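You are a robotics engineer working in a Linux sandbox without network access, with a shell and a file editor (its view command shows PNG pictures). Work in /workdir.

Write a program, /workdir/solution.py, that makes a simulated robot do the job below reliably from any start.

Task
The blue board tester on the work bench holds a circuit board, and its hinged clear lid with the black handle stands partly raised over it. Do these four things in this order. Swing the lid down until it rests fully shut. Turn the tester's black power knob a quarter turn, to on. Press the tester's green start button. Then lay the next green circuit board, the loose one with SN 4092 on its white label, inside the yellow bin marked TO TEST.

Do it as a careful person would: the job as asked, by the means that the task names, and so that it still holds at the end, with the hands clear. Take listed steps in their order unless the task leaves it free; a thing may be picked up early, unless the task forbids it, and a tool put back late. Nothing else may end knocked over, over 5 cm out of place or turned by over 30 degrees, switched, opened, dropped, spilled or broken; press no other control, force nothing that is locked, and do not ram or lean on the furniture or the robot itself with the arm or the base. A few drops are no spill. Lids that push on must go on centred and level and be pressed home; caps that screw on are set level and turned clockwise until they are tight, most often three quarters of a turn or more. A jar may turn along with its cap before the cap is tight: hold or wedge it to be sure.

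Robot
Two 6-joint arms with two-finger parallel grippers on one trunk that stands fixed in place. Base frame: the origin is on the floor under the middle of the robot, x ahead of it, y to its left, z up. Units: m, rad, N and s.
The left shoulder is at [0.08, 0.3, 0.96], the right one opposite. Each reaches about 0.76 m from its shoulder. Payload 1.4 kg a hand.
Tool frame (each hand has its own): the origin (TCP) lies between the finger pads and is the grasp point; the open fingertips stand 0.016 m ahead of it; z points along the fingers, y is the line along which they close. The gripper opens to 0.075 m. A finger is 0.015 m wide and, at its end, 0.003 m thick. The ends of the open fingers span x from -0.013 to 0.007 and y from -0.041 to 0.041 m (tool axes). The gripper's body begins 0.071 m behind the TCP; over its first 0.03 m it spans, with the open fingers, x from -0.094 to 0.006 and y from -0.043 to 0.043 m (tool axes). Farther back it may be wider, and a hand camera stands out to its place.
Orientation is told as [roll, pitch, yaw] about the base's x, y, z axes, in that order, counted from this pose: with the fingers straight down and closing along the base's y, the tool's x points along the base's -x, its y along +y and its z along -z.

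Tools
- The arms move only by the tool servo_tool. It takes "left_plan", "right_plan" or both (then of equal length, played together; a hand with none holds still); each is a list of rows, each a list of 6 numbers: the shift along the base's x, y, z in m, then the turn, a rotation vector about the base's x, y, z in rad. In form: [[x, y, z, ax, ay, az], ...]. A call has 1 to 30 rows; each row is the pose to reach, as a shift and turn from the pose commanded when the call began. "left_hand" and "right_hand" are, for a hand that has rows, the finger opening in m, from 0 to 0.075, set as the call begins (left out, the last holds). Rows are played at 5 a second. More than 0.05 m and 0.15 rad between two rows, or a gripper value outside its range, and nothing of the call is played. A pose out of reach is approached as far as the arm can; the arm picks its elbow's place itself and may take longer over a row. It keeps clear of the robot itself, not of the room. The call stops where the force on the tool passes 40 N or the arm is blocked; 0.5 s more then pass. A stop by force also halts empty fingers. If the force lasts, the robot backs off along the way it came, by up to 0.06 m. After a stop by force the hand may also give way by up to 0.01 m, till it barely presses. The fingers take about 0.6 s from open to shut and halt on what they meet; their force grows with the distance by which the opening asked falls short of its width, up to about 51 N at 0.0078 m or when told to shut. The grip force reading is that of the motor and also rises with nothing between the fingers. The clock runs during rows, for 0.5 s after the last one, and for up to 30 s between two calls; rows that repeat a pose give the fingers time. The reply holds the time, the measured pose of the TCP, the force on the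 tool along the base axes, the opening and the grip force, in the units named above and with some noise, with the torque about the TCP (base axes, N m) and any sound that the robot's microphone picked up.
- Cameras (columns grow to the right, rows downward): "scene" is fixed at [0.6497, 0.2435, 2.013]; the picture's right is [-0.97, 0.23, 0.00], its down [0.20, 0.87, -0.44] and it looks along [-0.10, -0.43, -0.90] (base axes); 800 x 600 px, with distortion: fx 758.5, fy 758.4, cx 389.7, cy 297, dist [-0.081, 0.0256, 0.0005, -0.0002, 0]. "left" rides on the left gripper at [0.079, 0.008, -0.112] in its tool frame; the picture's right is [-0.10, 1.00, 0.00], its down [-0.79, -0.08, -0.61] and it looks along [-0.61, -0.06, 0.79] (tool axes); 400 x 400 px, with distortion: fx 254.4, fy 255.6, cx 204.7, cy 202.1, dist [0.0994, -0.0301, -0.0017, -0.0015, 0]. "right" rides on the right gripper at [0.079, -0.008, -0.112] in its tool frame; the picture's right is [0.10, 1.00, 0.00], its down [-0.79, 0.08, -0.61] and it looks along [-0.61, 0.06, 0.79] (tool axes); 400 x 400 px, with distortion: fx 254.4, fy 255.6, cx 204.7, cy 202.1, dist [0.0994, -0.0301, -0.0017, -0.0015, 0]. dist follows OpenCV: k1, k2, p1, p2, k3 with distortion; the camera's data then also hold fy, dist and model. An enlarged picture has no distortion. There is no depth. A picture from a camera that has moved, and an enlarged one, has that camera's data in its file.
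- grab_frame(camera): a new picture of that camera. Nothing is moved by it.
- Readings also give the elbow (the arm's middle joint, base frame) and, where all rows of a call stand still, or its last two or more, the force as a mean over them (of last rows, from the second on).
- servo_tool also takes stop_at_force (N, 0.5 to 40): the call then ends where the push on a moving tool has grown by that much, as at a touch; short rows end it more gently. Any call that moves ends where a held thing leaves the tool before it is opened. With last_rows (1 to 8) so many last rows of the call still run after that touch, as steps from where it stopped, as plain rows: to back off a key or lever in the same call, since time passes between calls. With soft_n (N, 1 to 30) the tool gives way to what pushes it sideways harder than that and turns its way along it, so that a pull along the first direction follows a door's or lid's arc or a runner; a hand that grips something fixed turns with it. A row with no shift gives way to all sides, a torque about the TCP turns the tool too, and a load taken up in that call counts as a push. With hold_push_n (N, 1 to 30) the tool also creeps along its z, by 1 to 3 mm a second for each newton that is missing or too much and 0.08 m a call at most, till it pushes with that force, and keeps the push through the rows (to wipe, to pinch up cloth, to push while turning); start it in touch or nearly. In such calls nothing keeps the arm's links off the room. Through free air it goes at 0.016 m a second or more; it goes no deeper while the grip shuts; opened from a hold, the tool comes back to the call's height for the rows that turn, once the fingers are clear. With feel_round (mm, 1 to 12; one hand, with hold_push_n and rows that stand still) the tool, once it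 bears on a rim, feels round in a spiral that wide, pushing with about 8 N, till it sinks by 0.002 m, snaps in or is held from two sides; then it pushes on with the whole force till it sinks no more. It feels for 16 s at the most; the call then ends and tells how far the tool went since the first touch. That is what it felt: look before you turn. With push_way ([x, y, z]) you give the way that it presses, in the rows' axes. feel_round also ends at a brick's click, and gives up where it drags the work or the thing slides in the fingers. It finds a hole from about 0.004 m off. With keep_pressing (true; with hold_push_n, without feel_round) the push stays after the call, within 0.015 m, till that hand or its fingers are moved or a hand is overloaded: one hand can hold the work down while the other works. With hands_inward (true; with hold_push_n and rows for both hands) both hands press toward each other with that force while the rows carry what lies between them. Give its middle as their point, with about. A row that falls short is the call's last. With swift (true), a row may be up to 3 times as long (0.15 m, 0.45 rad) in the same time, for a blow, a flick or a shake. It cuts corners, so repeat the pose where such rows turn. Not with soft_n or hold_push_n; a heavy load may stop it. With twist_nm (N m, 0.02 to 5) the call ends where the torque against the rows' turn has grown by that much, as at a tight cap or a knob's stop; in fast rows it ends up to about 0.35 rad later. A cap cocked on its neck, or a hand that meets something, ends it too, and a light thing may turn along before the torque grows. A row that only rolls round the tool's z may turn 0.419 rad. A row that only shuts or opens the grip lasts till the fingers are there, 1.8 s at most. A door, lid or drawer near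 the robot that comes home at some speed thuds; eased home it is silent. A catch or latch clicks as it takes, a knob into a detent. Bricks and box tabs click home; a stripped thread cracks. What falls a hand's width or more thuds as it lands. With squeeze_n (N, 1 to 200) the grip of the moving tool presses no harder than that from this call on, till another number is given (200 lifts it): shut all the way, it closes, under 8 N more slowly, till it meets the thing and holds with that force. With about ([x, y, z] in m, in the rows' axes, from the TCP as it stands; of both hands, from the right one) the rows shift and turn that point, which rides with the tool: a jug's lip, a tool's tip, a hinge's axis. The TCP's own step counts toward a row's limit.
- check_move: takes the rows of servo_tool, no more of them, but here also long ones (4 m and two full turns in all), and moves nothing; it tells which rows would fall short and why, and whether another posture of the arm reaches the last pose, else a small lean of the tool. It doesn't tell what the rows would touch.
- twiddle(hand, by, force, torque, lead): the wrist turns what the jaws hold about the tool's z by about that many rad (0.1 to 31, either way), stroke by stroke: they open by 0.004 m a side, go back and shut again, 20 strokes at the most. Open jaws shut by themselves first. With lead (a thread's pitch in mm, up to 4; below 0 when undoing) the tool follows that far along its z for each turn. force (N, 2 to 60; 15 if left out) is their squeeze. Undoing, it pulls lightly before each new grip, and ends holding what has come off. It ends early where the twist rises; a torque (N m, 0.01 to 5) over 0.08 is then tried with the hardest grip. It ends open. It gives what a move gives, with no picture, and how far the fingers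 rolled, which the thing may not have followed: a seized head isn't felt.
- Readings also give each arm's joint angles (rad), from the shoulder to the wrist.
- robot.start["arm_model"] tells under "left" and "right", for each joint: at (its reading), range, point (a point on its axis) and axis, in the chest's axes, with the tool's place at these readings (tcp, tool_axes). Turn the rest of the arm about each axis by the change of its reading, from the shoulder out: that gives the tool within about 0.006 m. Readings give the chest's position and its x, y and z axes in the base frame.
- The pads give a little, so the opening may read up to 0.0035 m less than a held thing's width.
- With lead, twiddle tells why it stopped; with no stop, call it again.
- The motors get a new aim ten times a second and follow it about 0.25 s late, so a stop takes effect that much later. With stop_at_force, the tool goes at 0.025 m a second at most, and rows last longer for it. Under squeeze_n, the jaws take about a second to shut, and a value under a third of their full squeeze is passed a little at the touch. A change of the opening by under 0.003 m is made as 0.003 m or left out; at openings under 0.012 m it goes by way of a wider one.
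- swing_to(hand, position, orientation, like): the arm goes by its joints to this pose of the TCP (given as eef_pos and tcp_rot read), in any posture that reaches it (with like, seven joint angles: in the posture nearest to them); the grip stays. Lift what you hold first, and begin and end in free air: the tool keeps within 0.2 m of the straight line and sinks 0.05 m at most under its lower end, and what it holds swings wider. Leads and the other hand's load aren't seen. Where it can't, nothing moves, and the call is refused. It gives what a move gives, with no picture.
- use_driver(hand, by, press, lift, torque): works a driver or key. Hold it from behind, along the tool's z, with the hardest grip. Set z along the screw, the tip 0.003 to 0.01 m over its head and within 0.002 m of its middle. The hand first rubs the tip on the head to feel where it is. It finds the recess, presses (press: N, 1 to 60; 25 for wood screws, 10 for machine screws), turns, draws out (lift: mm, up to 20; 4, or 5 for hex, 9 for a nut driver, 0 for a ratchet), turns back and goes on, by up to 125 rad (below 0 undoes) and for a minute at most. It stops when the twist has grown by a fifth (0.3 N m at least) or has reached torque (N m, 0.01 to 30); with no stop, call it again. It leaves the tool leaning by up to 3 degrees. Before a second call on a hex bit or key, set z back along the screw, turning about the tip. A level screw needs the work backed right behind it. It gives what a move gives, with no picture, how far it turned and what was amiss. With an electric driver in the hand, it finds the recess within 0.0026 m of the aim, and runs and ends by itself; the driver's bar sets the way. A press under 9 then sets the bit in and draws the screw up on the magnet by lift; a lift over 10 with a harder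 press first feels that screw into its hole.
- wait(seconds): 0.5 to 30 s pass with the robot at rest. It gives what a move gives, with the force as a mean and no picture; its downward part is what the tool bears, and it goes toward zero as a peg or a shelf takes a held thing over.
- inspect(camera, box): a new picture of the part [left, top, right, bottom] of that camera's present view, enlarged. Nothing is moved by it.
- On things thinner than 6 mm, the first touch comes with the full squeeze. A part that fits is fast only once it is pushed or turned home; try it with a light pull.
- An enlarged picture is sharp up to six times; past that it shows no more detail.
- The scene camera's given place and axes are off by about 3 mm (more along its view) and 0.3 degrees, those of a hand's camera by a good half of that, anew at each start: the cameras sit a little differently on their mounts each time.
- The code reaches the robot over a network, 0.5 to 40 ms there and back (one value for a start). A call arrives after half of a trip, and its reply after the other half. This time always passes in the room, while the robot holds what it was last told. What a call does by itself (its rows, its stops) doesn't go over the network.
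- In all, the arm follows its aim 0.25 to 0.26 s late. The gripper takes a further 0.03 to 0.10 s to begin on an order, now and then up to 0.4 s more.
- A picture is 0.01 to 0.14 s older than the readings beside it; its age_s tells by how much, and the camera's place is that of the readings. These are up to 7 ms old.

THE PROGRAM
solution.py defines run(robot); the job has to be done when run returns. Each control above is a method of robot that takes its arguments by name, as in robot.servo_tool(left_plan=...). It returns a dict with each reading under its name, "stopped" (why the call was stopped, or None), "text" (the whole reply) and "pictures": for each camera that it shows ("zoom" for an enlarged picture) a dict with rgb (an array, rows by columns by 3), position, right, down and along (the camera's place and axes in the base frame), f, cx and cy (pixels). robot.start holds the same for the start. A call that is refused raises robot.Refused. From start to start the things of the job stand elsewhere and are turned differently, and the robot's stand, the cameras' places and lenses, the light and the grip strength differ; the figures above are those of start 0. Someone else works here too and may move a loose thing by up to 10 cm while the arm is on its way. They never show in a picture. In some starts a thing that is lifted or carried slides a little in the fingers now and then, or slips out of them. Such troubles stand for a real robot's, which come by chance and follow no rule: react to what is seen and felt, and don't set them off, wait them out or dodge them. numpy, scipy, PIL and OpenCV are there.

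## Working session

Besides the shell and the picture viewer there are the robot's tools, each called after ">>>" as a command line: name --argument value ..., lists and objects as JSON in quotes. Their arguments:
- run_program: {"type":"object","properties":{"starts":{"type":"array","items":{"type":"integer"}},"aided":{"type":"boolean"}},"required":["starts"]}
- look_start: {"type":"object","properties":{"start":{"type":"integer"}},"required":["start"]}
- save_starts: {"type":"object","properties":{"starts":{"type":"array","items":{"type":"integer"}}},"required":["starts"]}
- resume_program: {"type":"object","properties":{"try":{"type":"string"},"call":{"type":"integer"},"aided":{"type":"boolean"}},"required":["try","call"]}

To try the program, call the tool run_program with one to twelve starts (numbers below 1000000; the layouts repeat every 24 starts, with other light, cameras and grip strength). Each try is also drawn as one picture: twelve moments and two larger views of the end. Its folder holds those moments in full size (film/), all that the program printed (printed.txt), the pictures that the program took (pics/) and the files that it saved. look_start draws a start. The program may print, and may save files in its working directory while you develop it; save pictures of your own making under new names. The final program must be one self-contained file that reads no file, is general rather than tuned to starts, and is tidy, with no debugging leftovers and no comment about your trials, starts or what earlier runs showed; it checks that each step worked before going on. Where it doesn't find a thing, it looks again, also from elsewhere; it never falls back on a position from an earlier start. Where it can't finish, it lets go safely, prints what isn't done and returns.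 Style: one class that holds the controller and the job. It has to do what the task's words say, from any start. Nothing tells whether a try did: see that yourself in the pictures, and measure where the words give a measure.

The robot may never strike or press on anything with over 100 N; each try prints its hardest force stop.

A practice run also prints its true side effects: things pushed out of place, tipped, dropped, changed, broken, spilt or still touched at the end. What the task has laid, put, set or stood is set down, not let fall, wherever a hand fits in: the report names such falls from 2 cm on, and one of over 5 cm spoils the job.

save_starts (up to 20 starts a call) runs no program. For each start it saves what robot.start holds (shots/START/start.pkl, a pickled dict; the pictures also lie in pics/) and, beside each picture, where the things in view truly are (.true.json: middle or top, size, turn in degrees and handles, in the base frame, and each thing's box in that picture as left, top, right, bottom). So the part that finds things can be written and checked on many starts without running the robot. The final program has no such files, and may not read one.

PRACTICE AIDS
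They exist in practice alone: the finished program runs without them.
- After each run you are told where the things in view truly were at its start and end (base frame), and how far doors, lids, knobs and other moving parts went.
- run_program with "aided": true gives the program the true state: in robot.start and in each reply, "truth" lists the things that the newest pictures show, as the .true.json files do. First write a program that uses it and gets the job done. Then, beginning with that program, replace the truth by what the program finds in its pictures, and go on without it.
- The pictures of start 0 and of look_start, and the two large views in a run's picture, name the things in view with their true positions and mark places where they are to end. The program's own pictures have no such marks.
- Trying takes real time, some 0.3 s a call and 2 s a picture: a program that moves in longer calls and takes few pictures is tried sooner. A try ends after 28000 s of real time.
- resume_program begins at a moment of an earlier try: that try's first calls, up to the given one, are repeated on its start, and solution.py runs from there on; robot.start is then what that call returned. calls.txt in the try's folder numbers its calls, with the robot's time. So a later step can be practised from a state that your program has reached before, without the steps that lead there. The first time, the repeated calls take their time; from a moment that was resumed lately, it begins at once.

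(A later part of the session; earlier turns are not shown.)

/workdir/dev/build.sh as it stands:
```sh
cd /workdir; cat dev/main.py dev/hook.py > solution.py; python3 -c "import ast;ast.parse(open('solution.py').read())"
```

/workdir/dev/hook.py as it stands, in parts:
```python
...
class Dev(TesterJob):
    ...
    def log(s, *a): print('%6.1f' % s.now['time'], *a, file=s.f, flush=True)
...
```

>>> run_program --starts '[0,1,2,3,10,15,18,20]' --aided true

```text
start 0: the program ran to its end; ended at 187 s after 102 calls; force stops 0; side effects: none; picture: runs/018_start0/film.png
truly, at the start (base frame, m): tester lid middle [0.812, -0.2, 1.056], turned to 35.0 degrees (shut 0.0, open 100.0); tester power switch middle [0.647, -0.29, 0.966], turned to 0.0 degrees (shut 0.0, open 90.0); green start button middle [0.645, -0.11, 0.961], slid to -0.0 (shut 0.0, open 0.004); circuit board middle [0.455, -0.08, 0.887], turned 148.0 degrees; test bin top [0.489, -0.267, 0.884], turned -21.0 degrees; to test bin middle [0.489, -0.267, 0.91], turned -21.0 degrees; rework bin middle [0.68, 0.435, 0.91], turned -180.0 degrees; circuit board middle [0.668, -0.548, 0.918], turned 179.0 degrees
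truly, at the end (base frame, m): tester lid middle [0.793, -0.2, 0.998], turned to 0.0 degrees (shut 0.0, open 100.0); tester power switch middle [0.647, -0.29, 0.966], turned to 89.5 degrees (shut 0.0, open 90.0); green start button middle [0.645, -0.11, 0.961], slid to -0.0 (shut 0.0, open 0.004); circuit board middle [0.474, -0.271, 0.891], turned -112.0 degrees; test bin top [0.489, -0.267, 0.884], turned -21.0 degrees; to test bin middle [0.489, -0.267, 0.91], turned -21.0 degrees
truly, parts that move: tester lid turns from 0 (shut) to 100 (open) degrees: 35 at the start, -0 to 35 on the way, 0 at the end; tester power switch turns from 0 (shut) to 90 (open) degrees: 0 at the start, 0 to 89.5 on the way, 89.5 at the end; green start button slides from 0 (shut) to 4 (open) mm: -0 at the start, -0 to 4 on the way, -0 at the end; yellow read button slides from 0 (shut) to 4 (open) mm: -0 at the start, -0 to -0 on the way, -0 at the end
FAULT blind_tester
sim 186 s real 274 s

start 1: the program ran to its end; ended at 186 s after 103 calls; force stops 0; side effects: none; picture: runs/018_start1/film.png
truly, at the start (base frame, m): tester lid middle [0.812, 0.15, 1.056], turned to 35.0 degrees (shut 0.0, open 100.0); tester power switch middle [0.647, 0.06, 0.966], turned to 0.0 degrees (shut 0.0, open 90.0); green start button middle [0.645, 0.24, 0.961], slid to -0.0 (shut 0.0, open 0.004); circuit board middle [0.473, 0.091, 0.887], turned 18.0 degrees; test bin top [0.446, -0.207, 0.884], turned -22.0 degrees; to test bin middle [0.446, -0.207, 0.91], turned -22.0 degrees; circuit board middle [0.668, -0.422, 0.918], turned -180.0 degrees; circuit board middle [0.668, -0.31, 0.918], turned 180.0 degrees; circuit board middle [0.668, -0.534, 0.918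], turned -180.0 degrees; circuit board middle [0.668, -0.198, 0.918], turned 179.0 degrees
truly, at the end (base frame, m): tester lid middle [0.793, 0.15, 0.998], turned to 0.0 degrees (shut 0.0, open 100.0); tester power switch middle [0.647, 0.06, 0.966], turned to 90.0 degrees (shut 0.0, open 90.0); green start button middle [0.645, 0.24, 0.961], slid to -0.0 (shut 0.0, open 0.004); circuit board middle [0.473, -0.206, 0.891], turned 67.0 degrees; test bin top [0.446, -0.207, 0.884], turned -22.0 degrees; white near button middle [0.394, -0.73, 0.904], slid to -0.0 (shut 0.0, open 0.004); to test bin middle [0.446, -0.207, 0.91], turned -22.0 degrees; drive switch middle [0.495, -0.735, 0.909], turned to 0.0 degrees (shut 0.0, open 90.0); clamp switch middle [0.495, -0.81, 0.909], turned to 0.0 degrees (shut 0.0, open 90.0)
truly, parts that move: tester lid turns from 0 (shut) to 100 (open) degrees: 35 at the start, -0 to 35 on the way, 0 at the end; tester power switch turns from 0 (shut) to 90 (open) degrees: 0 at the start, 0 to 90 on the way, 90 at the end; green start button slides from 0 (shut) to 4 (open) mm: -0 at the start, -0 to 4 on the way, -0 at the end; yellow read button slides from 0 (shut) to 4 (open) mm: -0 at the start, -0 to -0 on the way, -0 at the end; white near button slides from 0 (shut) to 4 (open) mm: -0 at the start, -0 to -0 on the way, -0 at the end; drive switch turns from 0 (shut) to 90 (open) degrees: 0 at the start, 0 to 0 on the way, 0 at the end; clamp switch turns from 0 (shut) to 90 (open) degrees: 0 at the start, 0 to 0 on the way, 0 at the end
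FAULT blind_tester
sim 185 s real 269 s

start 2: the program ran to its end; ended at 254 s after 134 calls; force stops 0; side effects: none; picture: runs/018_start2/film.png
truly, at the start (base frame, m): tester lid middle [0.812, -0.15, 1.056], turned to 35.0 degrees (shut 0.0, open 100.0); tester power switch middle [0.647, -0.24, 0.966], turned to 0.0 degrees (shut 0.0, open 90.0); green start button middle [0.645, -0.06, 0.961], slid to -0.0 (shut 0.0, open 0.004); circuit board middle [0.464, 0.135, 0.887], turned -140.0 degrees; test bin top [0.447, -0.153, 0.884], turned 14.0 degrees; to test bin middle [0.447, -0.153, 0.91], turned 14.0 degrees; passed bin middle [0.68, 0.35, 0.91], turned -180.0 degrees; circuit board middle [0.668, -0.498, 0.918], turned 179.0 degrees; yellow read button middle [0.745, 0.222, 0.914], slid to -0.0 (shut 0.0, open 0.004); rework bin middle [0.68, 0.485, 0.91], turned -180.0 degrees
truly, at the end (base frame, m): tester lid middle [0.793, -0.15, 0.998], turned to -0.0 degrees (shut 0.0, open 100.0); tester power switch middle [0.647, -0.24, 0.966], turned to 90.0 degrees (shut 0.0, open 90.0); green start button middle [0.645, -0.06, 0.961], slid to -0.0 (shut 0.0, open 0.004); circuit board middle [0.457, -0.16, 0.891], turned 105.0 degrees; test bin top [0.447, -0.153, 0.884], turned 14.0 degrees; to test bin middle [0.447, -0.153, 0.91], turned 14.0 degrees
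truly, parts that move: tester lid turns from 0 (shut) to 100 (open) degrees: 35 at the start, 0 to 35 on the way, -0 at the end; tester power switch turns from 0 (shut) to 90 (open) degrees: 0 at the start, 0 to 90 on the way, 90 at the end; green start button slides from 0 (shut) to 4 (open) mm: -0 at the start, -0 to 4 on the way, -0 at the end; yellow read button slides from 0 (shut) to 4 (open) mm: -0 at the start, -0 to -0 on the way, -0 at the end
FAULT blind_board
sim 252 s real 369 s

start 3: the program ran to its end; ended at 209 s after 117 calls; force stops 0; side effects: none; picture: runs/018_start3/film.png
truly, at the start (base frame, m): tester lid middle [0.812, -0.25, 1.056], turned to 35.0 degrees (shut 0.0, open 100.0); tester power switch middle [0.647, -0.34, 0.966], turned to 0.0 degrees (shut 0.0, open 90.0); green start button middle [0.645, -0.16, 0.961], slid to -0.0 (shut 0.0, open 0.004); circuit board middle [0.385, 0.092, 0.887], turned -41.0 degrees; test bin top [0.472, -0.235, 0.884], turned -168.0 degrees; to test bin middle [0.472, -0.235, 0.91], turned -168.0 degrees; passed bin middle [0.68, 0.25, 0.91], turned -180.0 degrees; rework bin middle [0.68, 0.385, 0.91], turned -180.0 degrees; circuit board middle [0.668, -0.598, 0.918], turned 179.0 degrees
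truly, at the end (base frame, m): tester lid middle [0.793, -0.25, 0.998], turned to 0.0 degrees (shut 0.0, open 100.0); tester power switch middle [0.647, -0.34, 0.966], turned to 90.0 degrees (shut 0.0, open 90.0); green start button middle [0.645, -0.16, 0.961], slid to -0.0 (shut 0.0, open 0.004); circuit board middle [0.471, -0.233, 0.891], turned -79.0 degrees; test bin top [0.472, -0.235, 0.884], turned -168.0 degrees; to test bin middle [0.472, -0.235, 0.91], turned -168.0 degrees
truly, parts that move: tester lid turns from 0 (shut) to 100 (open) degrees: 35 at the start, -0 to 35 on the way, 0 at the end; tester power switch turns from 0 (shut) to 90 (open) degrees: 0 at the start, 0 to 90 on the way, 90 at the end; green start button slides from 0 (shut) to 4 (open) mm: -0 at the start, -0 to 4 on the way, -0 at the end; yellow read button slides from 0 (shut) to 4 (open) mm: -0 at the start, -0 to -0 on the way, -0 at the end
FAULT drop120
sim 208 s real 328 s

start 10: the program ran to its end; ended at 211 s after 119 calls; force stops 0; side effects: none; picture: runs/018_start10/film.png
truly, at the start (base frame, m): tester lid middle [0.812, 0.15, 1.056], turned to 35.0 degrees (shut 0.0, open 100.0); tester power switch middle [0.647, 0.06, 0.966], turned to 0.0 degrees (shut 0.0, open 90.0); green start button middle [0.645, 0.24, 0.961], slid to -0.0 (shut 0.0, open 0.004); circuit board middle [0.379, 0.255, 0.887], turned -24.0 degrees; test bin top [0.455, -0.076, 0.884], turned -173.0 degrees; to test bin middle [0.455, -0.076, 0.91], turned -173.0 degrees; circuit board middle [0.668, -0.198, 0.918], turned 179.0 degrees; circuit board middle [0.668, -0.31, 0.918], turned 180.0 degrees; circuit board middle [0.668, -0.422, 0.918],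 turned -180.0 degrees
truly, at the end (base frame, m): tester lid middle [0.793, 0.15, 0.998], turned to -0.0 degrees (shut 0.0, open 100.0); tester power switch middle [0.647, 0.06, 0.966], turned to 90.0 degrees (shut 0.0, open 90.0); green start button middle [0.645, 0.24, 0.961], slid to -0.0 (shut 0.0, open 0.004); circuit board middle [0.44, -0.101, 0.891], turned -80.0 degrees; test bin top [0.455, -0.076, 0.884], turned -173.0 degrees; white near button middle [0.394, -0.73, 0.904], slid to -0.0 (shut 0.0, open 0.004); black far button middle [0.394, -0.78, 0.904], slid to -0.0 (shut 0.0, open 0.004); drive switch middle [0.495, -0.735, 0.909], turned to 0.0 degrees (shut 0.0, open 90.0); clamp switch middle [0.495, -0.81, 0.909], turned to 0.0 degrees (shut 0.0, open 90.0)
truly, parts that move: tester lid turns from 0 (shut) to 100 (open) degrees: 35 at the start, -0 to 35 on the way, -0 at the end; tester power switch turns from 0 (shut) to 90 (open) degrees: 0 at the start, 0 to 90 on the way, 90 at the end; green start button slides from 0 (shut) to 4 (open) mm: -0 at the start, -0 to 4 on the way, -0 at the end; drive switch turns from 0 (shut) to 90 (open) degrees: 0 at the start, 0 to 0 on the way, 0 at the end; clamp switch turns from 0 (shut) to 90 (open) degrees: 0 at the start, 0 to 0 on the way, 0 at the end; white near button slides from 0 (shut) to 4 (open) mm: -0 at the start, -0 to -0 on the way, -0 at the end; black far button slides from 0 (shut) to 4 (open) mm: -0 at the start, -0 to -0 on the way, -0 at the end
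FAULT drop150
sim 210 s real 321 s

start 15: the program ran to its end; ended at 201 s after 118 calls; force stops 0; side effects: none; picture: runs/018_start15/film.png
truly, at the start (base frame, m): tester lid middle [0.812, -0.25, 1.056], turned to 35.0 degrees (shut 0.0, open 100.0); tester power switch middle [0.647, -0.34, 0.966], turned to 0.0 degrees (shut 0.0, open 90.0); green start button middle [0.645, -0.16, 0.961], slid to -0.0 (shut 0.0, open 0.004); circuit board middle [0.443, 0.059, 0.887], turned -39.0 degrees; test bin top [0.529, -0.344, 0.884], turned 98.0 degrees; to test bin middle [0.529, -0.344, 0.91], turned 98.0 degrees; passed bin middle [0.68, 0.25, 0.91], turned -180.0 degrees; rework bin middle [0.68, 0.385, 0.91], turned -180.0 degrees
truly, at the end (base frame, m): tester lid middle [0.793, -0.25, 0.998], turned to 0.0 degrees (shut 0.0, open 100.0); tester power switch middle [0.647, -0.34, 0.966], turned to 90.0 degrees (shut 0.0, open 90.0); green start button middle [0.645, -0.16, 0.961], slid to -0.0 (shut 0.0, open 0.004); circuit board middle [0.537, -0.37, 0.891], turned 8.0 degrees; test bin top [0.529, -0.344, 0.884], turned 98.0 degrees; to test bin middle [0.529, -0.344, 0.91], turned 98.0 degrees
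truly, parts that move: tester lid turns from 0 (shut) to 100 (open) degrees: 35 at the start, -0 to 35 on the way, 0 at the end; tester power switch turns from 0 (shut) to 90 (open) degrees: 0 at the start, 0 to 90 on the way, 90 at the end; green start button slides from 0 (shut) to 4 (open) mm: -0 at the start, -0 to 4 on the way, -0 at the end; yellow read button slides from 0 (shut) to 4 (open) mm: -0 at the start, -0 to -0 on the way, -0 at the end
FAULT drop70
sim 200 s real 320 s

start 18: the program ran to its end; ended at 211 s after 115 calls; force stops 0; side effects: none; picture: runs/018_start18/film.png
truly, at the start (base frame, m): tester lid middle [0.812, 0.15, 1.056], turned to 35.0 degrees (shut 0.0, open 100.0); tester power switch middle [0.647, 0.06, 0.966], turned to 0.0 degrees (shut 0.0, open 90.0); green start button middle [0.645, 0.24, 0.961], slid to -0.0 (shut 0.0, open 0.004); circuit board middle [0.389, 0.466, 0.887], turned -3.0 degrees; test bin top [0.464, 0.111, 0.884], turned -34.0 degrees; to test bin middle [0.464, 0.111, 0.91], turned -34.0 degrees; circuit board middle [0.668, -0.198, 0.918], turned 179.0 degrees; circuit board middle [0.668, -0.31, 0.918], turned 180.0 degrees; circuit board middle [0.668, -0.422, 0.918], turned -180.0 degrees
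truly, at the end (base frame, m): tester lid middle [0.793, 0.15, 0.998], turned to -0.0 degrees (shut 0.0, open 100.0); tester power switch middle [0.647, 0.06, 0.966], turned to 90.0 degrees (shut 0.0, open 90.0); green start button middle [0.645, 0.24, 0.961], slid to -0.0 (shut 0.0, open 0.004); circuit board middle [0.461, 0.114, 0.891], turned -124.0 degrees; test bin top [0.464, 0.111, 0.884], turned -34.0 degrees; white near button middle [0.394, -0.73, 0.904], slid to -0.0 (shut 0.0, open 0.004); black far button middle [0.394, -0.78, 0.904], slid to -0.0 (shut 0.0, open 0.004); drive switch middle [0.495, -0.735, 0.909], turned to 0.0 degrees (shut 0.0, open 90.0); clamp switch middle [0.495, -0.81, 0.909], turned to 0.0 degrees (shut 0.0, open 90.0)
truly, parts that move: tester lid turns from 0 (shut) to 100 (open) degrees: 35 at the start, -0 to 35 on the way, -0 at the end; tester power switch turns from 0 (shut) to 90 (open) degrees: 0 at the start, 0 to 90 on the way, 90 at the end; green start button slides from 0 (shut) to 4 (open) mm: -0 at the start, -0 to 4 on the way, -0 at the end; yellow read button slides from 0 (shut) to 4 (open) mm: -0 at the start, -0 to -0 on the way, -0 at the end; white near button slides from 0 (shut) to 4 (open) mm: -0 at the start, -0 to -0 on the way, -0 at the end; black far button slides from 0 (shut) to 4 (open) mm: -0 at the start, -0 to -0 on the way, -0 at the end; drive switch turns from 0 (shut) to 90 (open) degrees: 0 at the start, 0 to 0 on the way, 0 at the end; clamp switch turns from 0 (shut) to 90 (open) degrees: 0 at the start, 0 to 0 on the way, 0 at the end
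FAULT drop90
sim 210 s real 305 s

start 20: the program ran to its end; ended at 218 s after 127 calls; force stops 0; side effects: none; picture: runs/018_start20/film.png
truly, at the start (base frame, m): tester lid middle [0.812, -0.1, 1.056], turned to 35.0 degrees (shut 0.0, open 100.0); tester power switch middle [0.647, -0.19, 0.966], turned to 0.0 degrees (shut 0.0, open 90.0); green start button middle [0.645, -0.01, 0.961], slid to -0.0 (shut 0.0, open 0.004); circuit board middle [0.428, -0.017, 0.887], turned -3.0 degrees; test bin top [0.466, -0.389, 0.884], turned 33.0 degrees; to test bin middle [0.466, -0.389, 0.91], turned 33.0 degrees; passed bin middle [0.68, 0.4, 0.91], turned -180.0 degrees; circuit board middle [0.668, -0.448, 0.918], turned 179.0 degrees; yellow read button middle [0.745, 0.272, 0.914], slid to -0.0 (shut 0.0, open 0.004); rework bin middle [0.68, 0.535, 0.91], turned -180.0 degrees
truly, at the end (base frame, m): tester lid middle [0.793, -0.1, 0.998], turned to -0.0 degrees (shut 0.0, open 100.0); tester power switch middle [0.647, -0.19, 0.966], turned to 89.5 degrees (shut 0.0, open 90.0); green start button middle [0.645, -0.01, 0.961], slid to -0.0 (shut 0.0, open 0.004); circuit board middle [0.454, -0.402, 0.891], turned -57.0 degrees; test bin top [0.466, -0.389, 0.884], turned 34.0 degrees; to test bin middle [0.466, -0.389, 0.91], turned 34.0 degrees
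truly, parts that move: tester lid turns from 0 (shut) to 100 (open) degrees: 35 at the start, 0 to 35 on the way, -0 at the end; tester power switch turns from 0 (shut) to 90 (open) degrees: 0 at the start, 0 to 89.5 on the way, 89.5 at the end; green start button slides from 0 (shut) to 4 (open) mm: -0 at the start, -0 to 4 on the way, -0 at the end; yellow read button slides from 0 (shut) to 4 (open) mm: -0 at the start, -0 to -0 on the way, -0 at the end
FAULT drop60
sim 217 s real 348 s
```

```bash
cd /workdir; bash dev/build.sh; cp dev/main.py dev/main_019.py
```

```text
(no output)
```

>>> run_program --starts '[34,35,36,38,39,40,41,42,45,46,48,49]'

```text
start 34: the program ran to its end; ended at 162 s after 94 calls; force stops 0; side effects: none; picture: runs/019_start34/film.png
truly, at the start (base frame, m): tester lid middle [0.812, 0.15, 1.056], turned to 35.0 degrees (shut 0.0, open 100.0); tester power switch middle [0.647, 0.06, 0.966], turned to 0.0 degrees (shut 0.0, open 90.0); green start button middle [0.645, 0.24, 0.961], slid to -0.0 (shut 0.0, open 0.004); circuit board middle [0.379, 0.255, 0.887], turned -24.0 degrees; test bin top [0.455, -0.076, 0.884], turned -173.0 degrees; to test bin middle [0.455, -0.076, 0.91], turned -173.0 degrees; circuit board middle [0.668, -0.198, 0.918], turned 179.0 degrees; circuit board middle [0.668, -0.31, 0.918], turned 180.0 degrees; circuit board middle [0.668, -0.422, 0.918], turned -180.0 degrees
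truly, at the end (base frame, m): tester lid middle [0.793, 0.15, 0.998], turned to 0.0 degrees (shut 0.0, open 100.0); tester power switch middle [0.647, 0.06, 0.966], turned to 89.4 degrees (shut 0.0, open 90.0); green start button middle [0.645, 0.24, 0.961], slid to -0.0 (shut 0.0, open 0.004); circuit board middle [0.454, -0.094, 0.891], turned -79.0 degrees; test bin top [0.455, -0.076, 0.884], turned -173.0 degrees; white near button middle [0.394, -0.73, 0.904], slid to -0.0 (shut 0.0, open 0.004); black far button middle [0.394, -0.78, 0.904], slid to -0.0 (shut 0.0, open 0.004); drive switch middle [0.495, -0.735, 0.909], turned to 0.0 degrees (shut 0.0, open 90.0); clamp switch middle [0.495, -0.81, 0.909], turned to 0.0 degrees (shut 0.0, open 90.0)
truly, parts that move: tester lid turns from 0 (shut) to 100 (open) degrees: 35 at the start, -0 to 35 on the way, 0 at the end; tester power switch turns from 0 (shut) to 90 (open) degrees: 0 at the start, 0 to 89.4 on the way, 89.4 at the end; green start button slides from 0 (shut) to 4 (open) mm: -0 at the start, -0 to 4 on the way, -0 at the end; white near button slides from 0 (shut) to 4 (open) mm: -0 at the start, -0 to -0 on the way, -0 at the end; yellow read button slides from 0 (shut) to 4 (open) mm: -0 at the start, -0 to -0 on the way, -0 at the end; drive switch turns from 0 (shut) to 90 (open) degrees: 0 at the start, 0 to 0 on the way, 0 at the end; black far button slides from 0 (shut) to 4 (open) mm: -0 at the start, -0 to -0 on the way, -0 at the end; clamp switch turns from 0 (shut) to 90 (open) degrees: 0 at the start, 0 to 0 on the way, 0 at the end
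sim 161 s real 283 s

start 35: the program ran to its end; ended at 181 s after 100 calls; force stops 0; side effects: none; picture: runs/019_start35/film.png
truly, at the start (base frame, m): tester lid middle [0.812, -0.1, 1.056], turned to 35.0 degrees (shut 0.0, open 100.0); tester power switch middle [0.647, -0.19, 0.966], turned to 0.0 degrees (shut 0.0, open 90.0); green start button middle [0.645, -0.01, 0.961], slid to -0.0 (shut 0.0, open 0.004); circuit board middle [0.517, 0.13, 0.887], turned -165.0 degrees; test bin top [0.472, -0.115, 0.884], turned -115.0 degrees; to test bin middle [0.472, -0.115, 0.91], turned -115.0 degrees; passed bin middle [0.68, 0.4, 0.91], turned -180.0 degrees; circuit board middle [0.668, -0.448, 0.918], turned 179.0 degrees; yellow read button middle [0.745, 0.272, 0.914], slid to -0.0 (shut 0.0, open 0.004)
truly, at the end (base frame, m): tester lid middle [0.793, -0.1, 0.998], turned to 0.0 degrees (shut 0.0, open 100.0); tester power switch middle [0.647, -0.19, 0.966], turned to 90.0 degrees (shut 0.0, open 90.0); green start button middle [0.645, -0.01, 0.961], slid to -0.0 (shut 0.0, open 0.004); circuit board middle [0.478, -0.116, 0.891], turned 154.0 degrees; test bin top [0.472, -0.115, 0.884], turned -115.0 degrees
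truly, parts that move: tester lid turns from 0 (shut) to 100 (open) degrees: 35 at the start, -0 to 35 on the way, 0 at the end; tester power switch turns from 0 (shut) to 90 (open) degrees: 0 at the start, 0 to 90 on the way, 90 at the end; green start button slides from 0 (shut) to 4 (open) mm: -0 at the start, -0 to 4 on the way, -0 at the end; yellow read button slides from 0 (shut) to 4 (open) mm: -0 at the start, -0 to -0 on the way, -0 at the end
sim 180 s real 301 s

start 36: the program ran to its end; ended at 180 s after 99 calls; force stops 0; side effects: none; picture: runs/019_start36/film.png
truly, at the start (base frame, m): tester lid middle [0.812, 0.15, 1.056], turned to 35.0 degrees (shut 0.0, open 100.0); tester power switch middle [0.647, 0.06, 0.966], turned to 0.0 degrees (shut 0.0, open 90.0); green start button middle [0.645, 0.24, 0.961], slid to -0.0 (shut 0.0, open 0.004); circuit board middle [0.372, -0.02, 0.887], turned -87.0 degrees; test bin top [0.525, -0.06, 0.884], turned 91.0 degrees; to test bin middle [0.525, -0.06, 0.91], turned 91.0 degrees; circuit board middle [0.668, -0.198, 0.918], turned 179.0 degrees; circuit board middle [0.668, -0.31, 0.918], turned 180.0 degrees; circuit board middle [0.668, -0.422, 0.918], turned -180.0 degrees
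truly, at the end (base frame, m): tester lid middle [0.793, 0.15, 0.998], turned to -0.0 degrees (shut 0.0, open 100.0); tester power switch middle [0.647, 0.06, 0.966], turned to 90.0 degrees (shut 0.0, open 90.0); green start button middle [0.645, 0.24, 0.961], slid to -0.0 (shut 0.0, open 0.004); circuit board middle [0.534, -0.035, 0.891], turned -177.0 degrees; test bin top [0.525, -0.06, 0.884], turned 91.0 degrees; white near button middle [0.394, -0.73, 0.904], slid to -0.0 (shut 0.0, open 0.004); drive switch middle [0.495, -0.735, 0.909], turned to 0.0 degrees (shut 0.0, open 90.0)
truly, parts that move: tester lid turns from 0 (shut) to 100 (open) degrees: 35 at the start, -0 to 35 on the way, -0 at the end; tester power switch turns from 0 (shut) to 90 (open) degrees: 0 at the start, 0 to 90 on the way, 90 at the end; green start button slides from 0 (shut) to 4 (open) mm: -0 at the start, -0 to 4 on the way, -0 at the end; yellow read button slides from 0 (shut) to 4 (open) mm: -0 at the start, -0 to -0 on the way, -0 at the end; white near button slides from 0 (shut) to 4 (open) mm: -0 at the start, -0 to -0 on the way, -0 at the end; drive switch turns from 0 (shut) to 90 (open) degrees: 0 at the start, 0 to 0 on the way, 0 at the end
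sim 179 s real 305 s

start 38: the program ran to its end; ended at 155 s after 90 calls; force stops 0; side effects: none; picture: runs/019_start38/film.png
truly, at the start (base frame, m): tester lid middle [0.812, -0.25, 1.056], turned to 35.0 degrees (shut 0.0, open 100.0); tester power switch middle [0.647, -0.34, 0.966], turned to 0.0 degrees (shut 0.0, open 90.0); green start button middle [0.645, -0.16, 0.961], slid to -0.0 (shut 0.0, open 0.004); circuit board middle [0.373, -0.072, 0.887], turned 179.0 degrees; test bin top [0.468, -0.288, 0.884], turned 138.0 degrees; to test bin middle [0.468, -0.288, 0.91], turned 138.0 degrees; rework bin middle [0.68, 0.385, 0.91], turned -180.0 degrees; circuit board middle [0.668, -0.598, 0.918], turned 179.0 degrees
truly, at the end (base frame, m): tester lid middle [0.793, -0.25, 0.998], turned to 0.0 degrees (shut 0.0, open 100.0); tester power switch middle [0.647, -0.34, 0.966], turned to 89.6 degrees (shut 0.0, open 90.0); green start button middle [0.645, -0.16, 0.961], slid to -0.0 (shut 0.0, open 0.004); circuit board middle [0.451, -0.296, 0.891], turned -132.0 degrees; test bin top [0.468, -0.288, 0.884], turned 138.0 degrees; to test bin middle [0.468, -0.288, 0.91], turned 138.0 degrees
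truly, parts that move: tester lid turns from 0 (shut) to 100 (open) degrees: 35 at the start, -0 to 35 on the way, 0 at the end; tester power switch turns from 0 (shut) to 90 (open) degrees: 0 at the start, 0 to 89.6 on the way, 89.6 at the end; green start button slides from 0 (shut) to 4 (open) mm: -0 at the start, -0 to 4 on the way, -0 at the end; yellow read button slides from 0 (shut) to 4 (open) mm: -0 at the start, -0 to -0 on the way, -0 at the end
sim 154 s real 272 s

start 39: the program ran to its end; ended at 162 s after 94 calls; force stops 0; side effects: none; picture: runs/019_start39/film.png
truly, at the start (base frame, m): tester lid middle [0.812, -0.25, 1.056], turned to 35.0 degrees (shut 0.0, open 100.0); tester power switch middle [0.647, -0.34, 0.966], turned to 0.0 degrees (shut 0.0, open 90.0); green start button middle [0.645, -0.16, 0.961], slid to -0.0 (shut 0.0, open 0.004); circuit board middle [0.443, 0.059, 0.887], turned -39.0 degrees; test bin top [0.529, -0.344, 0.884], turned 98.0 degrees; to test bin middle [0.529, -0.344, 0.91], turned 98.0 degrees; passed bin middle [0.68, 0.25, 0.91], turned -180.0 degrees; rework bin middle [0.68, 0.385, 0.91], turned -180.0 degrees
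truly, at the end (base frame, m): tester lid middle [0.793, -0.25, 0.998], turned to 0.0 degrees (shut 0.0, open 100.0); tester power switch middle [0.647, -0.34, 0.966], turned to 90.0 degrees (shut 0.0, open 90.0); green start button middle [0.645, -0.16, 0.961], slid to -0.0 (shut 0.0, open 0.004); circuit board middle [0.54, -0.371, 0.891], turned -82.0 degrees; test bin top [0.529, -0.343, 0.884], turned 98.0 degrees; to test bin middle [0.529, -0.343, 0.91], turned 98.0 degrees
truly, parts that move: tester lid turns from 0 (shut) to 100 (open) degrees: 35 at the start, -0 to 35 on the way, 0 at the end; tester power switch turns from 0 (shut) to 90 (open) degrees: 0 at the start, 0 to 90 on the way, 90 at the end; green start button slides from 0 (shut) to 4 (open) mm: -0 at the start, -0 to 4 on the way, -0 at the end; yellow read button slides from 0 (shut) to 4 (open) mm: -0 at the start, -0 to -0 on the way, -0 at the end
sim 161 s real 301 s

start 40: the program ran to its end; ended at 161 s after 94 calls; force stops 0; side effects: none; picture: runs/019_start40/film.png
truly, at the start (base frame, m): tester lid middle [0.812, 0.15, 1.056], turned to 35.0 degrees (shut 0.0, open 100.0); tester power switch middle [0.647, 0.06, 0.966], turned to 0.0 degrees (shut 0.0, open 90.0); green start button middle [0.645, 0.24, 0.961], slid to -0.0 (shut 0.0, open 0.004); circuit board middle [0.538, 0.377, 0.887], turned 64.0 degrees; test bin top [0.456, 0.1, 0.884], turned 112.0 degrees; to test bin middle [0.456, 0.1, 0.91], turned 112.0 degrees; circuit board middle [0.668, -0.198, 0.918], turned 179.0 degrees; circuit board middle [0.668, -0.31, 0.918], turned 180.0 degrees; circuit board middle [0.668, -0.422, 0.918], turned -180.0 degrees
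truly, at the end (base frame, m): tester lid middle [0.793, 0.15, 0.998], turned to -0.0 degrees (shut 0.0, open 100.0); tester power switch middle [0.647, 0.06, 0.966], turned to 90.0 degrees (shut 0.0, open 90.0); green start button middle [0.645, 0.24, 0.961], slid to -0.0 (shut 0.0, open 0.004); circuit board middle [0.469, 0.078, 0.891], turned 23.0 degrees; test bin top [0.456, 0.1, 0.884], turned 112.0 degrees; white near button middle [0.394, -0.73, 0.904], slid to -0.0 (shut 0.0, open 0.004); black far button middle [0.394, -0.78, 0.904], slid to -0.0 (shut 0.0, open 0.004); drive switch middle [0.495, -0.735, 0.909], turned to 0.0 degrees (shut 0.0, open 90.0); clamp switch middle [0.495, -0.81, 0.909], turned to 0.0 degrees (shut 0.0, open 90.0)
truly, parts that move: tester lid turns from 0 (shut) to 100 (open) degrees: 35 at the start, -0 to 35 on the way, -0 at the end; tester power switch turns from 0 (shut) to 90 (open) degrees: 0 at the start, 0 to 90 on the way, 90 at the end; green start button slides from 0 (shut) to 4 (open) mm: -0 at the start, -0 to 4 on the way, -0 at the end; drive switch turns from 0 (shut) to 90 (open) degrees: 0 at the start, 0 to 0 on the way, 0 at the end; yellow read button slides from 0 (shut) to 4 (open) mm: -0 at the start, -0 to -0 on the way, -0 at the end; white near button slides from 0 (shut) to 4 (open) mm: -0 at the start, -0 to -0 on the way, -0 at the end; black far button slides from 0 (shut) to 4 (open) mm: -0 at the start, -0 to -0 on the way, -0 at the end; clamp switch turns from 0 (shut) to 90 (open) degrees: 0 at the start, 0 to 0 on the way, 0 at the end
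sim 160 s real 288 s

start 41: the program ran to its end; ended at 159 s after 93 calls; force stops 0; side effects: none; picture: runs/019_start41/film.png
truly, at the start (base frame, m): tester lid middle [0.812, -0.25, 1.056], turned to 35.0 degrees (shut 0.0, open 100.0); tester power switch middle [0.647, -0.34, 0.966], turned to 0.0 degrees (shut 0.0, open 90.0); green start button middle [0.645, -0.16, 0.961], slid to -0.0 (shut 0.0, open 0.004); circuit board middle [0.519, 0.053, 0.887], turned -138.0 degrees; test bin top [0.536, -0.167, 0.884], turned 94.0 degrees; to test bin middle [0.536, -0.167, 0.91], turned 94.0 degrees; passed bin middle [0.68, 0.25, 0.91], turned -180.0 degrees; rework bin middle [0.68, 0.385, 0.91], turned -180.0 degrees
truly, at the end (base frame, m): tester lid middle [0.793, -0.25, 0.998], turned to 0.0 degrees (shut 0.0, open 100.0); tester power switch middle [0.647, -0.34, 0.966], turned to 89.7 degrees (shut 0.0, open 90.0); green start button middle [0.645, -0.16, 0.961], slid to -0.0 (shut 0.0, open 0.004); circuit board middle [0.542, -0.167, 0.891], turned -171.0 degrees; test bin top [0.536, -0.167, 0.884], turned 94.0 degrees
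truly, parts that move: tester lid turns from 0 (shut) to 100 (open) degrees: 35 at the start, -0 to 35 on the way, 0 at the end; tester power switch turns from 0 (shut) to 90 (open) degrees: 0 at the start, 0 to 89.7 on the way, 89.7 at the end; green start button slides from 0 (shut) to 4 (open) mm: -0 at the start, -0 to 4 on the way, -0 at the end; yellow read button slides from 0 (shut) to 4 (open) mm: -0 at the start, -0 to -0 on the way, -0 at the end
sim 158 s real 301 s

start 42: the program ran to its end; ended at 187 s after 107 calls; force stops 0; side effects: none; picture: runs/019_start42/film.png
truly, at the start (base frame, m): tester lid middle [0.812, 0.15, 1.056], turned to 35.0 degrees (shut 0.0, open 100.0); tester power switch middle [0.647, 0.06, 0.966], turned to 0.0 degrees (shut 0.0, open 90.0); green start button middle [0.645, 0.24, 0.961], slid to -0.0 (shut 0.0, open 0.004); circuit board middle [0.389, 0.466, 0.887], turned -3.0 degrees; test bin top [0.464, 0.111, 0.884], turned -34.0 degrees; to test bin middle [0.464, 0.111, 0.91], turned -34.0 degrees; circuit board middle [0.668, -0.198, 0.918], turned 179.0 degrees; circuit board middle [0.668, -0.31, 0.918], turned 180.0 degrees; circuit board middle [0.668, -0.422, 0.918], turned -180.0 degrees
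truly, at the end (base frame, m): tester lid middle [0.793, 0.15, 0.998], turned to 0.0 degrees (shut 0.0, open 100.0); tester power switch middle [0.647, 0.06, 0.966], turned to 90.0 degrees (shut 0.0, open 90.0); green start button middle [0.645, 0.24, 0.961], slid to -0.0 (shut 0.0, open 0.004); circuit board middle [0.459, 0.122, 0.891], turned -124.0 degrees; test bin top [0.464, 0.111, 0.884], turned -34.0 degrees; white near button middle [0.394, -0.73, 0.904], slid to -0.0 (shut 0.0, open 0.004); black far button middle [0.394, -0.78, 0.904], slid to -0.0 (shut 0.0, open 0.004); drive switch middle [0.495, -0.735, 0.909], turned to 0.0 degrees (shut 0.0, open 90.0); clamp switch middle [0.495, -0.81, 0.909], turned to 0.0 degrees (shut 0.0, open 90.0)
truly, parts that move: tester lid turns from 0 (shut) to 100 (open) degrees: 35 at the start, -0 to 35 on the way, 0 at the end; tester power switch turns from 0 (shut) to 90 (open) degrees: 0 at the start, 0 to 90 on the way, 90 at the end; green start button slides from 0 (shut) to 4 (open) mm: -0 at the start, -0 to 4 on the way, -0 at the end; yellow read button slides from 0 (shut) to 4 (open) mm: -0 at the start, -0 to -0 on the way, -0 at the end; white near button slides from 0 (shut) to 4 (open) mm: -0 at the start, -0 to -0 on the way, -0 at the end; black far button slides from 0 (shut) to 4 (open) mm: -0 at the start, -0 to -0 on the way, -0 at the end; drive switch turns from 0 (shut) to 90 (open) degrees: 0 at the start, 0 to 0 on the way, 0 at the end; clamp switch turns from 0 (shut) to 90 (open) degrees: 0 at the start, 0 to 0 on the way, 0 at the end
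sim 186 s real 330 s

start 45: the program ran to its end; ended at 167 s after 95 calls; force stops 0; side effects: none; picture: runs/019_start45/film.png
truly, at the start (base frame, m): tester lid middle [0.812, 0.35, 1.056], turned to 35.0 degrees (shut 0.0, open 100.0); tester power switch middle [0.647, 0.26, 0.966], turned to 0.0 degrees (shut 0.0, open 90.0); green start button middle [0.645, 0.44, 0.961], slid to -0.0 (shut 0.0, open 0.004); circuit board middle [0.432, 0.202, 0.887], turned 81.0 degrees; test bin top [0.477, 0.051, 0.884], turned 82.0 degrees; to test bin middle [0.477, 0.051, 0.91], turned 82.0 degrees; circuit board middle [0.668, -0.222, 0.918], turned -180.0 degrees; circuit board middle [0.668, -0.334, 0.918], turned -180.0 degrees; circuit board middle [0.668, -0.11, 0.918], turned 180.0 degrees; circuit board middle [0.668, 0.002, 0.918], turned 179.0 degrees
truly, at the end (base frame, m): tester lid middle [0.793, 0.35, 0.998], turned to 0.0 degrees (shut 0.0, open 100.0); tester power switch middle [0.647, 0.26, 0.966], turned to 89.8 degrees (shut 0.0, open 90.0); green start button middle [0.645, 0.44, 0.961], slid to -0.0 (shut 0.0, open 0.004); circuit board middle [0.483, 0.064, 0.891], turned 172.0 degrees; test bin top [0.477, 0.051, 0.884], turned 82.0 degrees; white near button middle [0.394, -0.53, 0.904], slid to -0.0 (shut 0.0, open 0.004); black far button middle [0.394, -0.58, 0.904], slid to -0.0 (shut 0.0, open 0.004); red stop button middle [0.405, -0.695, 0.918], slid to 0.0 (shut 0.0, open 0.007); drive switch middle [0.495, -0.535, 0.909], turned to 0.0 degrees (shut 0.0, open 90.0)
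truly, parts that move: tester lid turns from 0 (shut) to 100 (open) degrees: 35 at the start, -0 to 35 on the way, 0 at the end; tester power switch turns from 0 (shut) to 90 (open) degrees: 0 at the start, 0 to 89.8 on the way, 89.8 at the end; green start button slides from 0 (shut) to 4 (open) mm: -0 at the start, -0 to 4 on the way, -0 at the end; yellow read button slides from 0 (shut) to 4 (open) mm: -0 at the start, -0 to -0 on the way, -0 at the end; white near button slides from 0 (shut) to 4 (open) mm: -0 at the start, -0 to -0 on the way, -0 at the end; black far button slides from 0 (shut) to 4 (open) mm: -0 at the start, -0 to -0 on the way, -0 at the end; red stop button slides from 0 (shut) to 7 (open) mm: 0 at the start, 0 to 0 on the way, 0 at the end; drive switch turns from 0 (shut) to 90 (open) degrees: 0 at the start, 0 to 0 on the way, 0 at the end
sim 166 s real 281 s

start 46: the program ran to its end; ended at 165 s after 97 calls; force stops 0; side effects: none; picture: runs/019_start46/film.png
truly, at the start (base frame, m): tester lid middle [0.812, -0.25, 1.056], turned to 35.0 degrees (shut 0.0, open 100.0); tester power switch middle [0.647, -0.34, 0.966], turned to 0.0 degrees (shut 0.0, open 90.0); green start button middle [0.645, -0.16, 0.961], slid to -0.0 (shut 0.0, open 0.004); circuit board middle [0.51, 0.019, 0.887], turned 136.0 degrees; test bin top [0.507, -0.23, 0.884], turned -6.0 degrees; to test bin middle [0.507, -0.23, 0.91], turned -6.0 degrees; passed bin middle [0.68, 0.25, 0.91], turned -180.0 degrees; rework bin middle [0.68, 0.385, 0.91], turned -180.0 degrees
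truly, at the end (base frame, m): tester lid middle [0.793, -0.25, 0.998], turned to 0.0 degrees (shut 0.0, open 100.0); tester power switch middle [0.647, -0.34, 0.966], turned to 90.0 degrees (shut 0.0, open 90.0); green start button middle [0.645, -0.16, 0.961], slid to -0.0 (shut 0.0, open 0.004); circuit board middle [0.502, -0.224, 0.891], turned 74.0 degrees; test bin top [0.507, -0.23, 0.884], turned -6.0 degrees; to test bin middle [0.507, -0.23, 0.91], turned -6.0 degrees
truly, parts that move: tester lid turns from 0 (shut) to 100 (open) degrees: 35 at the start, -0 to 35 on the way, 0 at the end; tester power switch turns from 0 (shut) to 90 (open) degrees: 0 at the start, 0 to 90 on the way, 90 at the end; green start button slides from 0 (shut) to 4 (open) mm: -0 at the start, -0 to 4 on the way, -0 at the end; yellow read button slides from 0 (shut) to 4 (open) mm: -0 at the start, -0 to -0 on the way, -0 at the end
sim 165 s real 285 s

start 48: the program ran to its end; ended at 158 s after 91 calls; force stops 0; side effects: none; picture: runs/019_start48/film.png
truly, at the start (base frame, m): tester lid middle [0.812, -0.2, 1.056], turned to 35.0 degrees (shut 0.0, open 100.0); tester power switch middle [0.647, -0.29, 0.966], turned to 0.0 degrees (shut 0.0, open 90.0); green start button middle [0.645, -0.11, 0.961], slid to -0.0 (shut 0.0, open 0.004); circuit board middle [0.455, -0.08, 0.887], turned 148.0 degrees; test bin top [0.489, -0.267, 0.884], turned -21.0 degrees; to test bin middle [0.489, -0.267, 0.91], turned -21.0 degrees; rework bin middle [0.68, 0.435, 0.91], turned -180.0 degrees; circuit board middle [0.668, -0.548, 0.918], turned 179.0 degrees
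truly, at the end (base frame, m): tester lid middle [0.793, -0.2, 0.998], turned to -0.0 degrees (shut 0.0, open 100.0); tester power switch middle [0.647, -0.29, 0.966], turned to 90.0 degrees (shut 0.0, open 90.0); green start button middle [0.645, -0.11, 0.961], slid to -0.0 (shut 0.0, open 0.004); circuit board middle [0.481, -0.271, 0.891], turned -110.0 degrees; test bin top [0.489, -0.267, 0.884], turned -21.0 degrees; to test bin middle [0.489, -0.267, 0.91], turned -21.0 degrees
truly, parts that move: tester lid turns from 0 (shut) to 100 (open) degrees: 35 at the start, -0 to 35 on the way, -0 at the end; tester power switch turns from 0 (shut) to 90 (open) degrees: 0 at the start, 0 to 90 on the way, 90 at the end; green start button slides from 0 (shut) to 4 (open) mm: -0 at the start, -0 to 4 on the way, -0 at the end; yellow read button slides from 0 (shut) to 4 (open) mm: -0 at the start, -0 to -0 on the way, -0 at the end
sim 157 s real 293 s

start 49: the program ran to its end; ended at 170 s after 98 calls; force stops 0; side effects: none; picture: runs/019_start49/film.png
truly, at the start (base frame, m): tester lid middle [0.812, 0.15, 1.056], turned to 35.0 degrees (shut 0.0, open 100.0); tester power switch middle [0.647, 0.06, 0.966], turned to 0.0 degrees (shut 0.0, open 90.0); green start button middle [0.645, 0.24, 0.961], slid to -0.0 (shut 0.0, open 0.004); circuit board middle [0.473, 0.091, 0.887], turned 18.0 degrees; test bin top [0.446, -0.207, 0.884], turned -22.0 degrees; to test bin middle [0.446, -0.207, 0.91], turned -22.0 degrees; circuit board middle [0.668, -0.422, 0.918], turned -180.0 degrees; circuit board middle [0.668, -0.31, 0.918], turned 180.0 degrees; circuit board middle [0.668, -0.198, 0.918], turned 179.0 degrees
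truly, at the end (base frame, m): tester lid middle [0.793, 0.15, 0.998], turned to -0.0 degrees (shut 0.0, open 100.0); tester power switch middle [0.647, 0.06, 0.966], turned to 90.0 degrees (shut 0.0, open 90.0); green start button middle [0.645, 0.24, 0.961], slid to -0.0 (shut 0.0, open 0.004); circuit board middle [0.471, -0.199, 0.891], turned 68.0 degrees; test bin top [0.446, -0.207, 0.884], turned -22.0 degrees; white near button middle [0.394, -0.73, 0.904], slid to -0.0 (shut 0.0, open 0.004); to test bin middle [0.446, -0.207, 0.91], turned -22.0 degrees; drive switch middle [0.495, -0.735, 0.909], turned to 0.0 degrees (shut 0.0, open 90.0); clamp switch middle [0.495, -0.81, 0.909], turned to 0.0 degrees (shut 0.0, open 90.0)
truly, parts that move: tester lid turns from 0 (shut) to 100 (open) degrees: 35 at the start, -0 to 35 on the way, -0 at the end; tester power switch turns from 0 (shut) to 90 (open) degrees: 0 at the start, 0 to 90 on the way, 90 at the end; green start button slides from 0 (shut) to 4 (open) mm: -0 at the start, -0 to 4 on the way, -0 at the end; yellow read button slides from 0 (shut) to 4 (open) mm: -0 at the start, -0 to -0 on the way, -0 at the end; white near button slides from 0 (shut) to 4 (open) mm: -0 at the start, -0 to -0 on the way, -0 at the end; drive switch turns from 0 (shut) to 90 (open) degrees: 0 at the start, 0 to 0 on the way, 0 at the end; clamp switch turns from 0 (shut) to 90 (open) degrees: 0 at the start, 0 to 0 on the way, 0 at the end
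sim 170 s real 314 s
```

```bash
cd /workdir; python3 dev/summ.py runs/019_* | sed -E 's/[0-9]+:\.[0-9]+\///g' | cut -c1-260; python3 - <<'E'
import glob,re,numpy as np
for d in sorted(glob.glob('runs/019_*')+glob.glob('runs/016_*')):
    L=open(d+'/log.txt').read(); F=[(np.linalg.norm([float(x) for x in m[2].split()]),m[1]) for m in re.finditer(r' [lr] (\S+) n .*? F \[(.*?)\]',L)]
    print(d[-2:],'%.0f %s'%max(F),end=' | ')
E
```

```text
019_start34 L35 L35 <c> L-0 H-0 P0 <c> P90 P90 <c> P90 D.29 .91 .89 .88 .78 .82 .62 | tes0.99 bis1.00 teh0.80 bos0.86 
019_start35 L35 L35 <c> L0 H-0 P0 <c> P90 P90 <c> <c> P90 D.29 .84 .81 .90 .90 .65 .78 | tes0.90 bis0.95 teh0.75 bos0.94 
019_start36 L35 L35 <c> L-0 H-0 P-2 <c> P90 P90 <c> P90 D.28 .82 .85 .84 .84 .94 .94 | tes0.98 bis0.98 teh0.82 bos0.87 
019_start38 L34 L34 <c> L-0 H-0 P0 <c> P90 P90 <c> P90 D.29 .91 .91 .92 .92 .88 .92 | tes0.90 bis0.96 teh0.77 bos0.98 
019_start39 L35 L35 <c> L-0 H-0 P0 <c> P90 P90 REJECT <c> P90 D.29 .93 .93 .91 .91 .91 .82 | tes0.84 bis0.84 teh0.61 bos0.83 
019_start40 L34 L34 <c> L-0 H-0 P-2 <c> P90 P90 <c> P90 D.28 .79 .79 .86 .86 .88 .75 | tes0.94 bis1.00 teh0.82 bos0.94 
019_start41 L35 L35 <c> L-0 H-0 P0 <c> P90 P90 <c> P90 D.29 .88 .88 .92 .92 .76 .85 | tes0.98 bis0.86 teh0.73 bos0.84 
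019_start42 L35 L35 <c> L-0 H-0 P-2 <c> P90 P90 <c> P90 D.28 .91 .90 .16 .95 REJECT .93 .91 .94 .94 .90 .93 | tes0.98 bis0.98 teh0.79 bos0.97 
019_start45 L35 L35 <c> L-0 H-0 P0 <c> P88 P88 <c> P88 D.30 .80 .80 .81 .80 .91 .86 | tes0.96 bis1.00 teh0.81 bos0.94 
019_start46 L34 L34 <c> L-0 H-0 P-2 <c> P90 P90 <c> P90 D.28 .85 .84 .87 .87 .44 .89 | tes0.98 bis0.75 teh0.75 bos0.88 
019_start48 L34 L34 <c> L-0 H-0 P2 <c> P90 P90 <c> P90 D.29 .84 .83 .86 .85 .90 .88 | tes0.90 bis0.93 teh0.81 bos0.95 
019_start49 L35 L35 <c> L0 H-0 P-4 <c> P92 P92 <c> P92 D.29 .80 .76 .82 .83 .83 .75 | tes0.97 bis0.96 teh0.79 bos0.96 
25 14 shut_lid/achieve | 26 13 shut_lid/achieve | 27 16 line/shut_lid | 28 11 shut_lid/achieve | 29 14 settle/settle | 30 17 line/shut_lid | 31 14 grip/turn_knob | 32 12 line/shut_lid | 33 9 transit/come_down | 43 14 transit/come_down | 44 11 shut_lid/achieve | 47 10 line/come_down | 34 9 settle/settle | 35 13 line/lift | 36 10 bear_down/press_start | 38 10 line/put_down | 39 12 turn_knob/achieve | 40 10 bear_down/press_start | 41 14 line/come_down | 42 15 line/shut_lid | 45 10 transit/shut_lid | 46 13 settle/settle | 48 9 transit/come_down | 49 13 line/shut_lid | 
```

```bash
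cd /workdir; awk 'length>100{print FILENAME":"NR": "length}' dev/main.py; python3 -m pyflakes dev/main.py 2>&1 | head; python3 - <<'E'
import ast,re
src=open('dev/main.py').read(); t=ast.parse(src)
names=[n.name for n in ast.walk(t) if isinstance(n,ast.FunctionDef)]+[x.id for n in t.body if isinstance(n,ast.Assign) for x in ast.walk(n.targets[0]) if isinstance(x,ast.Name)]
names+=list(set(re.findall(r'self\.(\w+)',src)))
print('used once:',[n for n in set(names) if len(re.findall(r'\b'+n+r'\b',src))<2])
print([n.name for n in t.body if isinstance(n,(ast.ClassDef,ast.FunctionDef))])
E
grep -n "#" dev/main.py | grep -v -- "-----" | cut -c1-140; grep -n "open(\|truth\|pickle\|print(" dev/main.py
```

```text
dev/main.py:18: 102
dev/main.py:245: 102
dev/main.py:306: 102
dev/main.py:350: 101
dev/main.py:383: 102
dev/main.py:428: 102
dev/main.py:430: 102
dev/main.py:597: 103
dev/main.py:633: 101
dev/main.py:649: 102
dev/main.py:703: 101
dev/main.py:816: 101
dev/main.py:846: 101
python3.13: No module named pyflakes
used once: ['__init__']
['TesterJob', 'run']
17:JOINTS = [0, 1, 3, 4, 5, 6]                       # the entries of the readings that are real joints
18:SLACK = np.array([5, 13, 14, 10, 8, 6]) * 1e-3    # how far friction lets each joint trail its command
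19:STIFFNESS = np.array([80, 80, 80, 10, 10, 10])    # of the joints, in N m per rad
21:TIP_CORNERS = np.array([[0.007, 0, 0.016], [-0.005, 0, 0.016]])    # tool frame
22:BENCH_GUESS = 0.88                                # where the search begins; the height is measured
24:# The tester, from the middle of its top plate, with x toward the hinge.
27:HANDLE = np.array([-0.179, 0, 0.039])             # middle of the bar, from the hinge
34:# The board and the bin, from the middle of their undersides.
41:OPENING = 0.022                                   # how much wider than the connector the hand opens
44:PALE, BRIGHT, GREEN, YELLOW = range(4)            # the channels that a picture is split into
45:UNFIT = 10.0                                      # the cost from which a pose is not used
134:        low[2] = 0.35                             # keeps the elbow short of straight
798:        else:                                     # on the knob's skirt, or over its fin
903:        costs += attempt * self.random.random(costs.shape)     # a retry may take another grasp
1045:                print(f"Trouble: {trouble}.")
1059:            print("Not done: " + "; ".join(step[0] for step in steps) + ".")
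```

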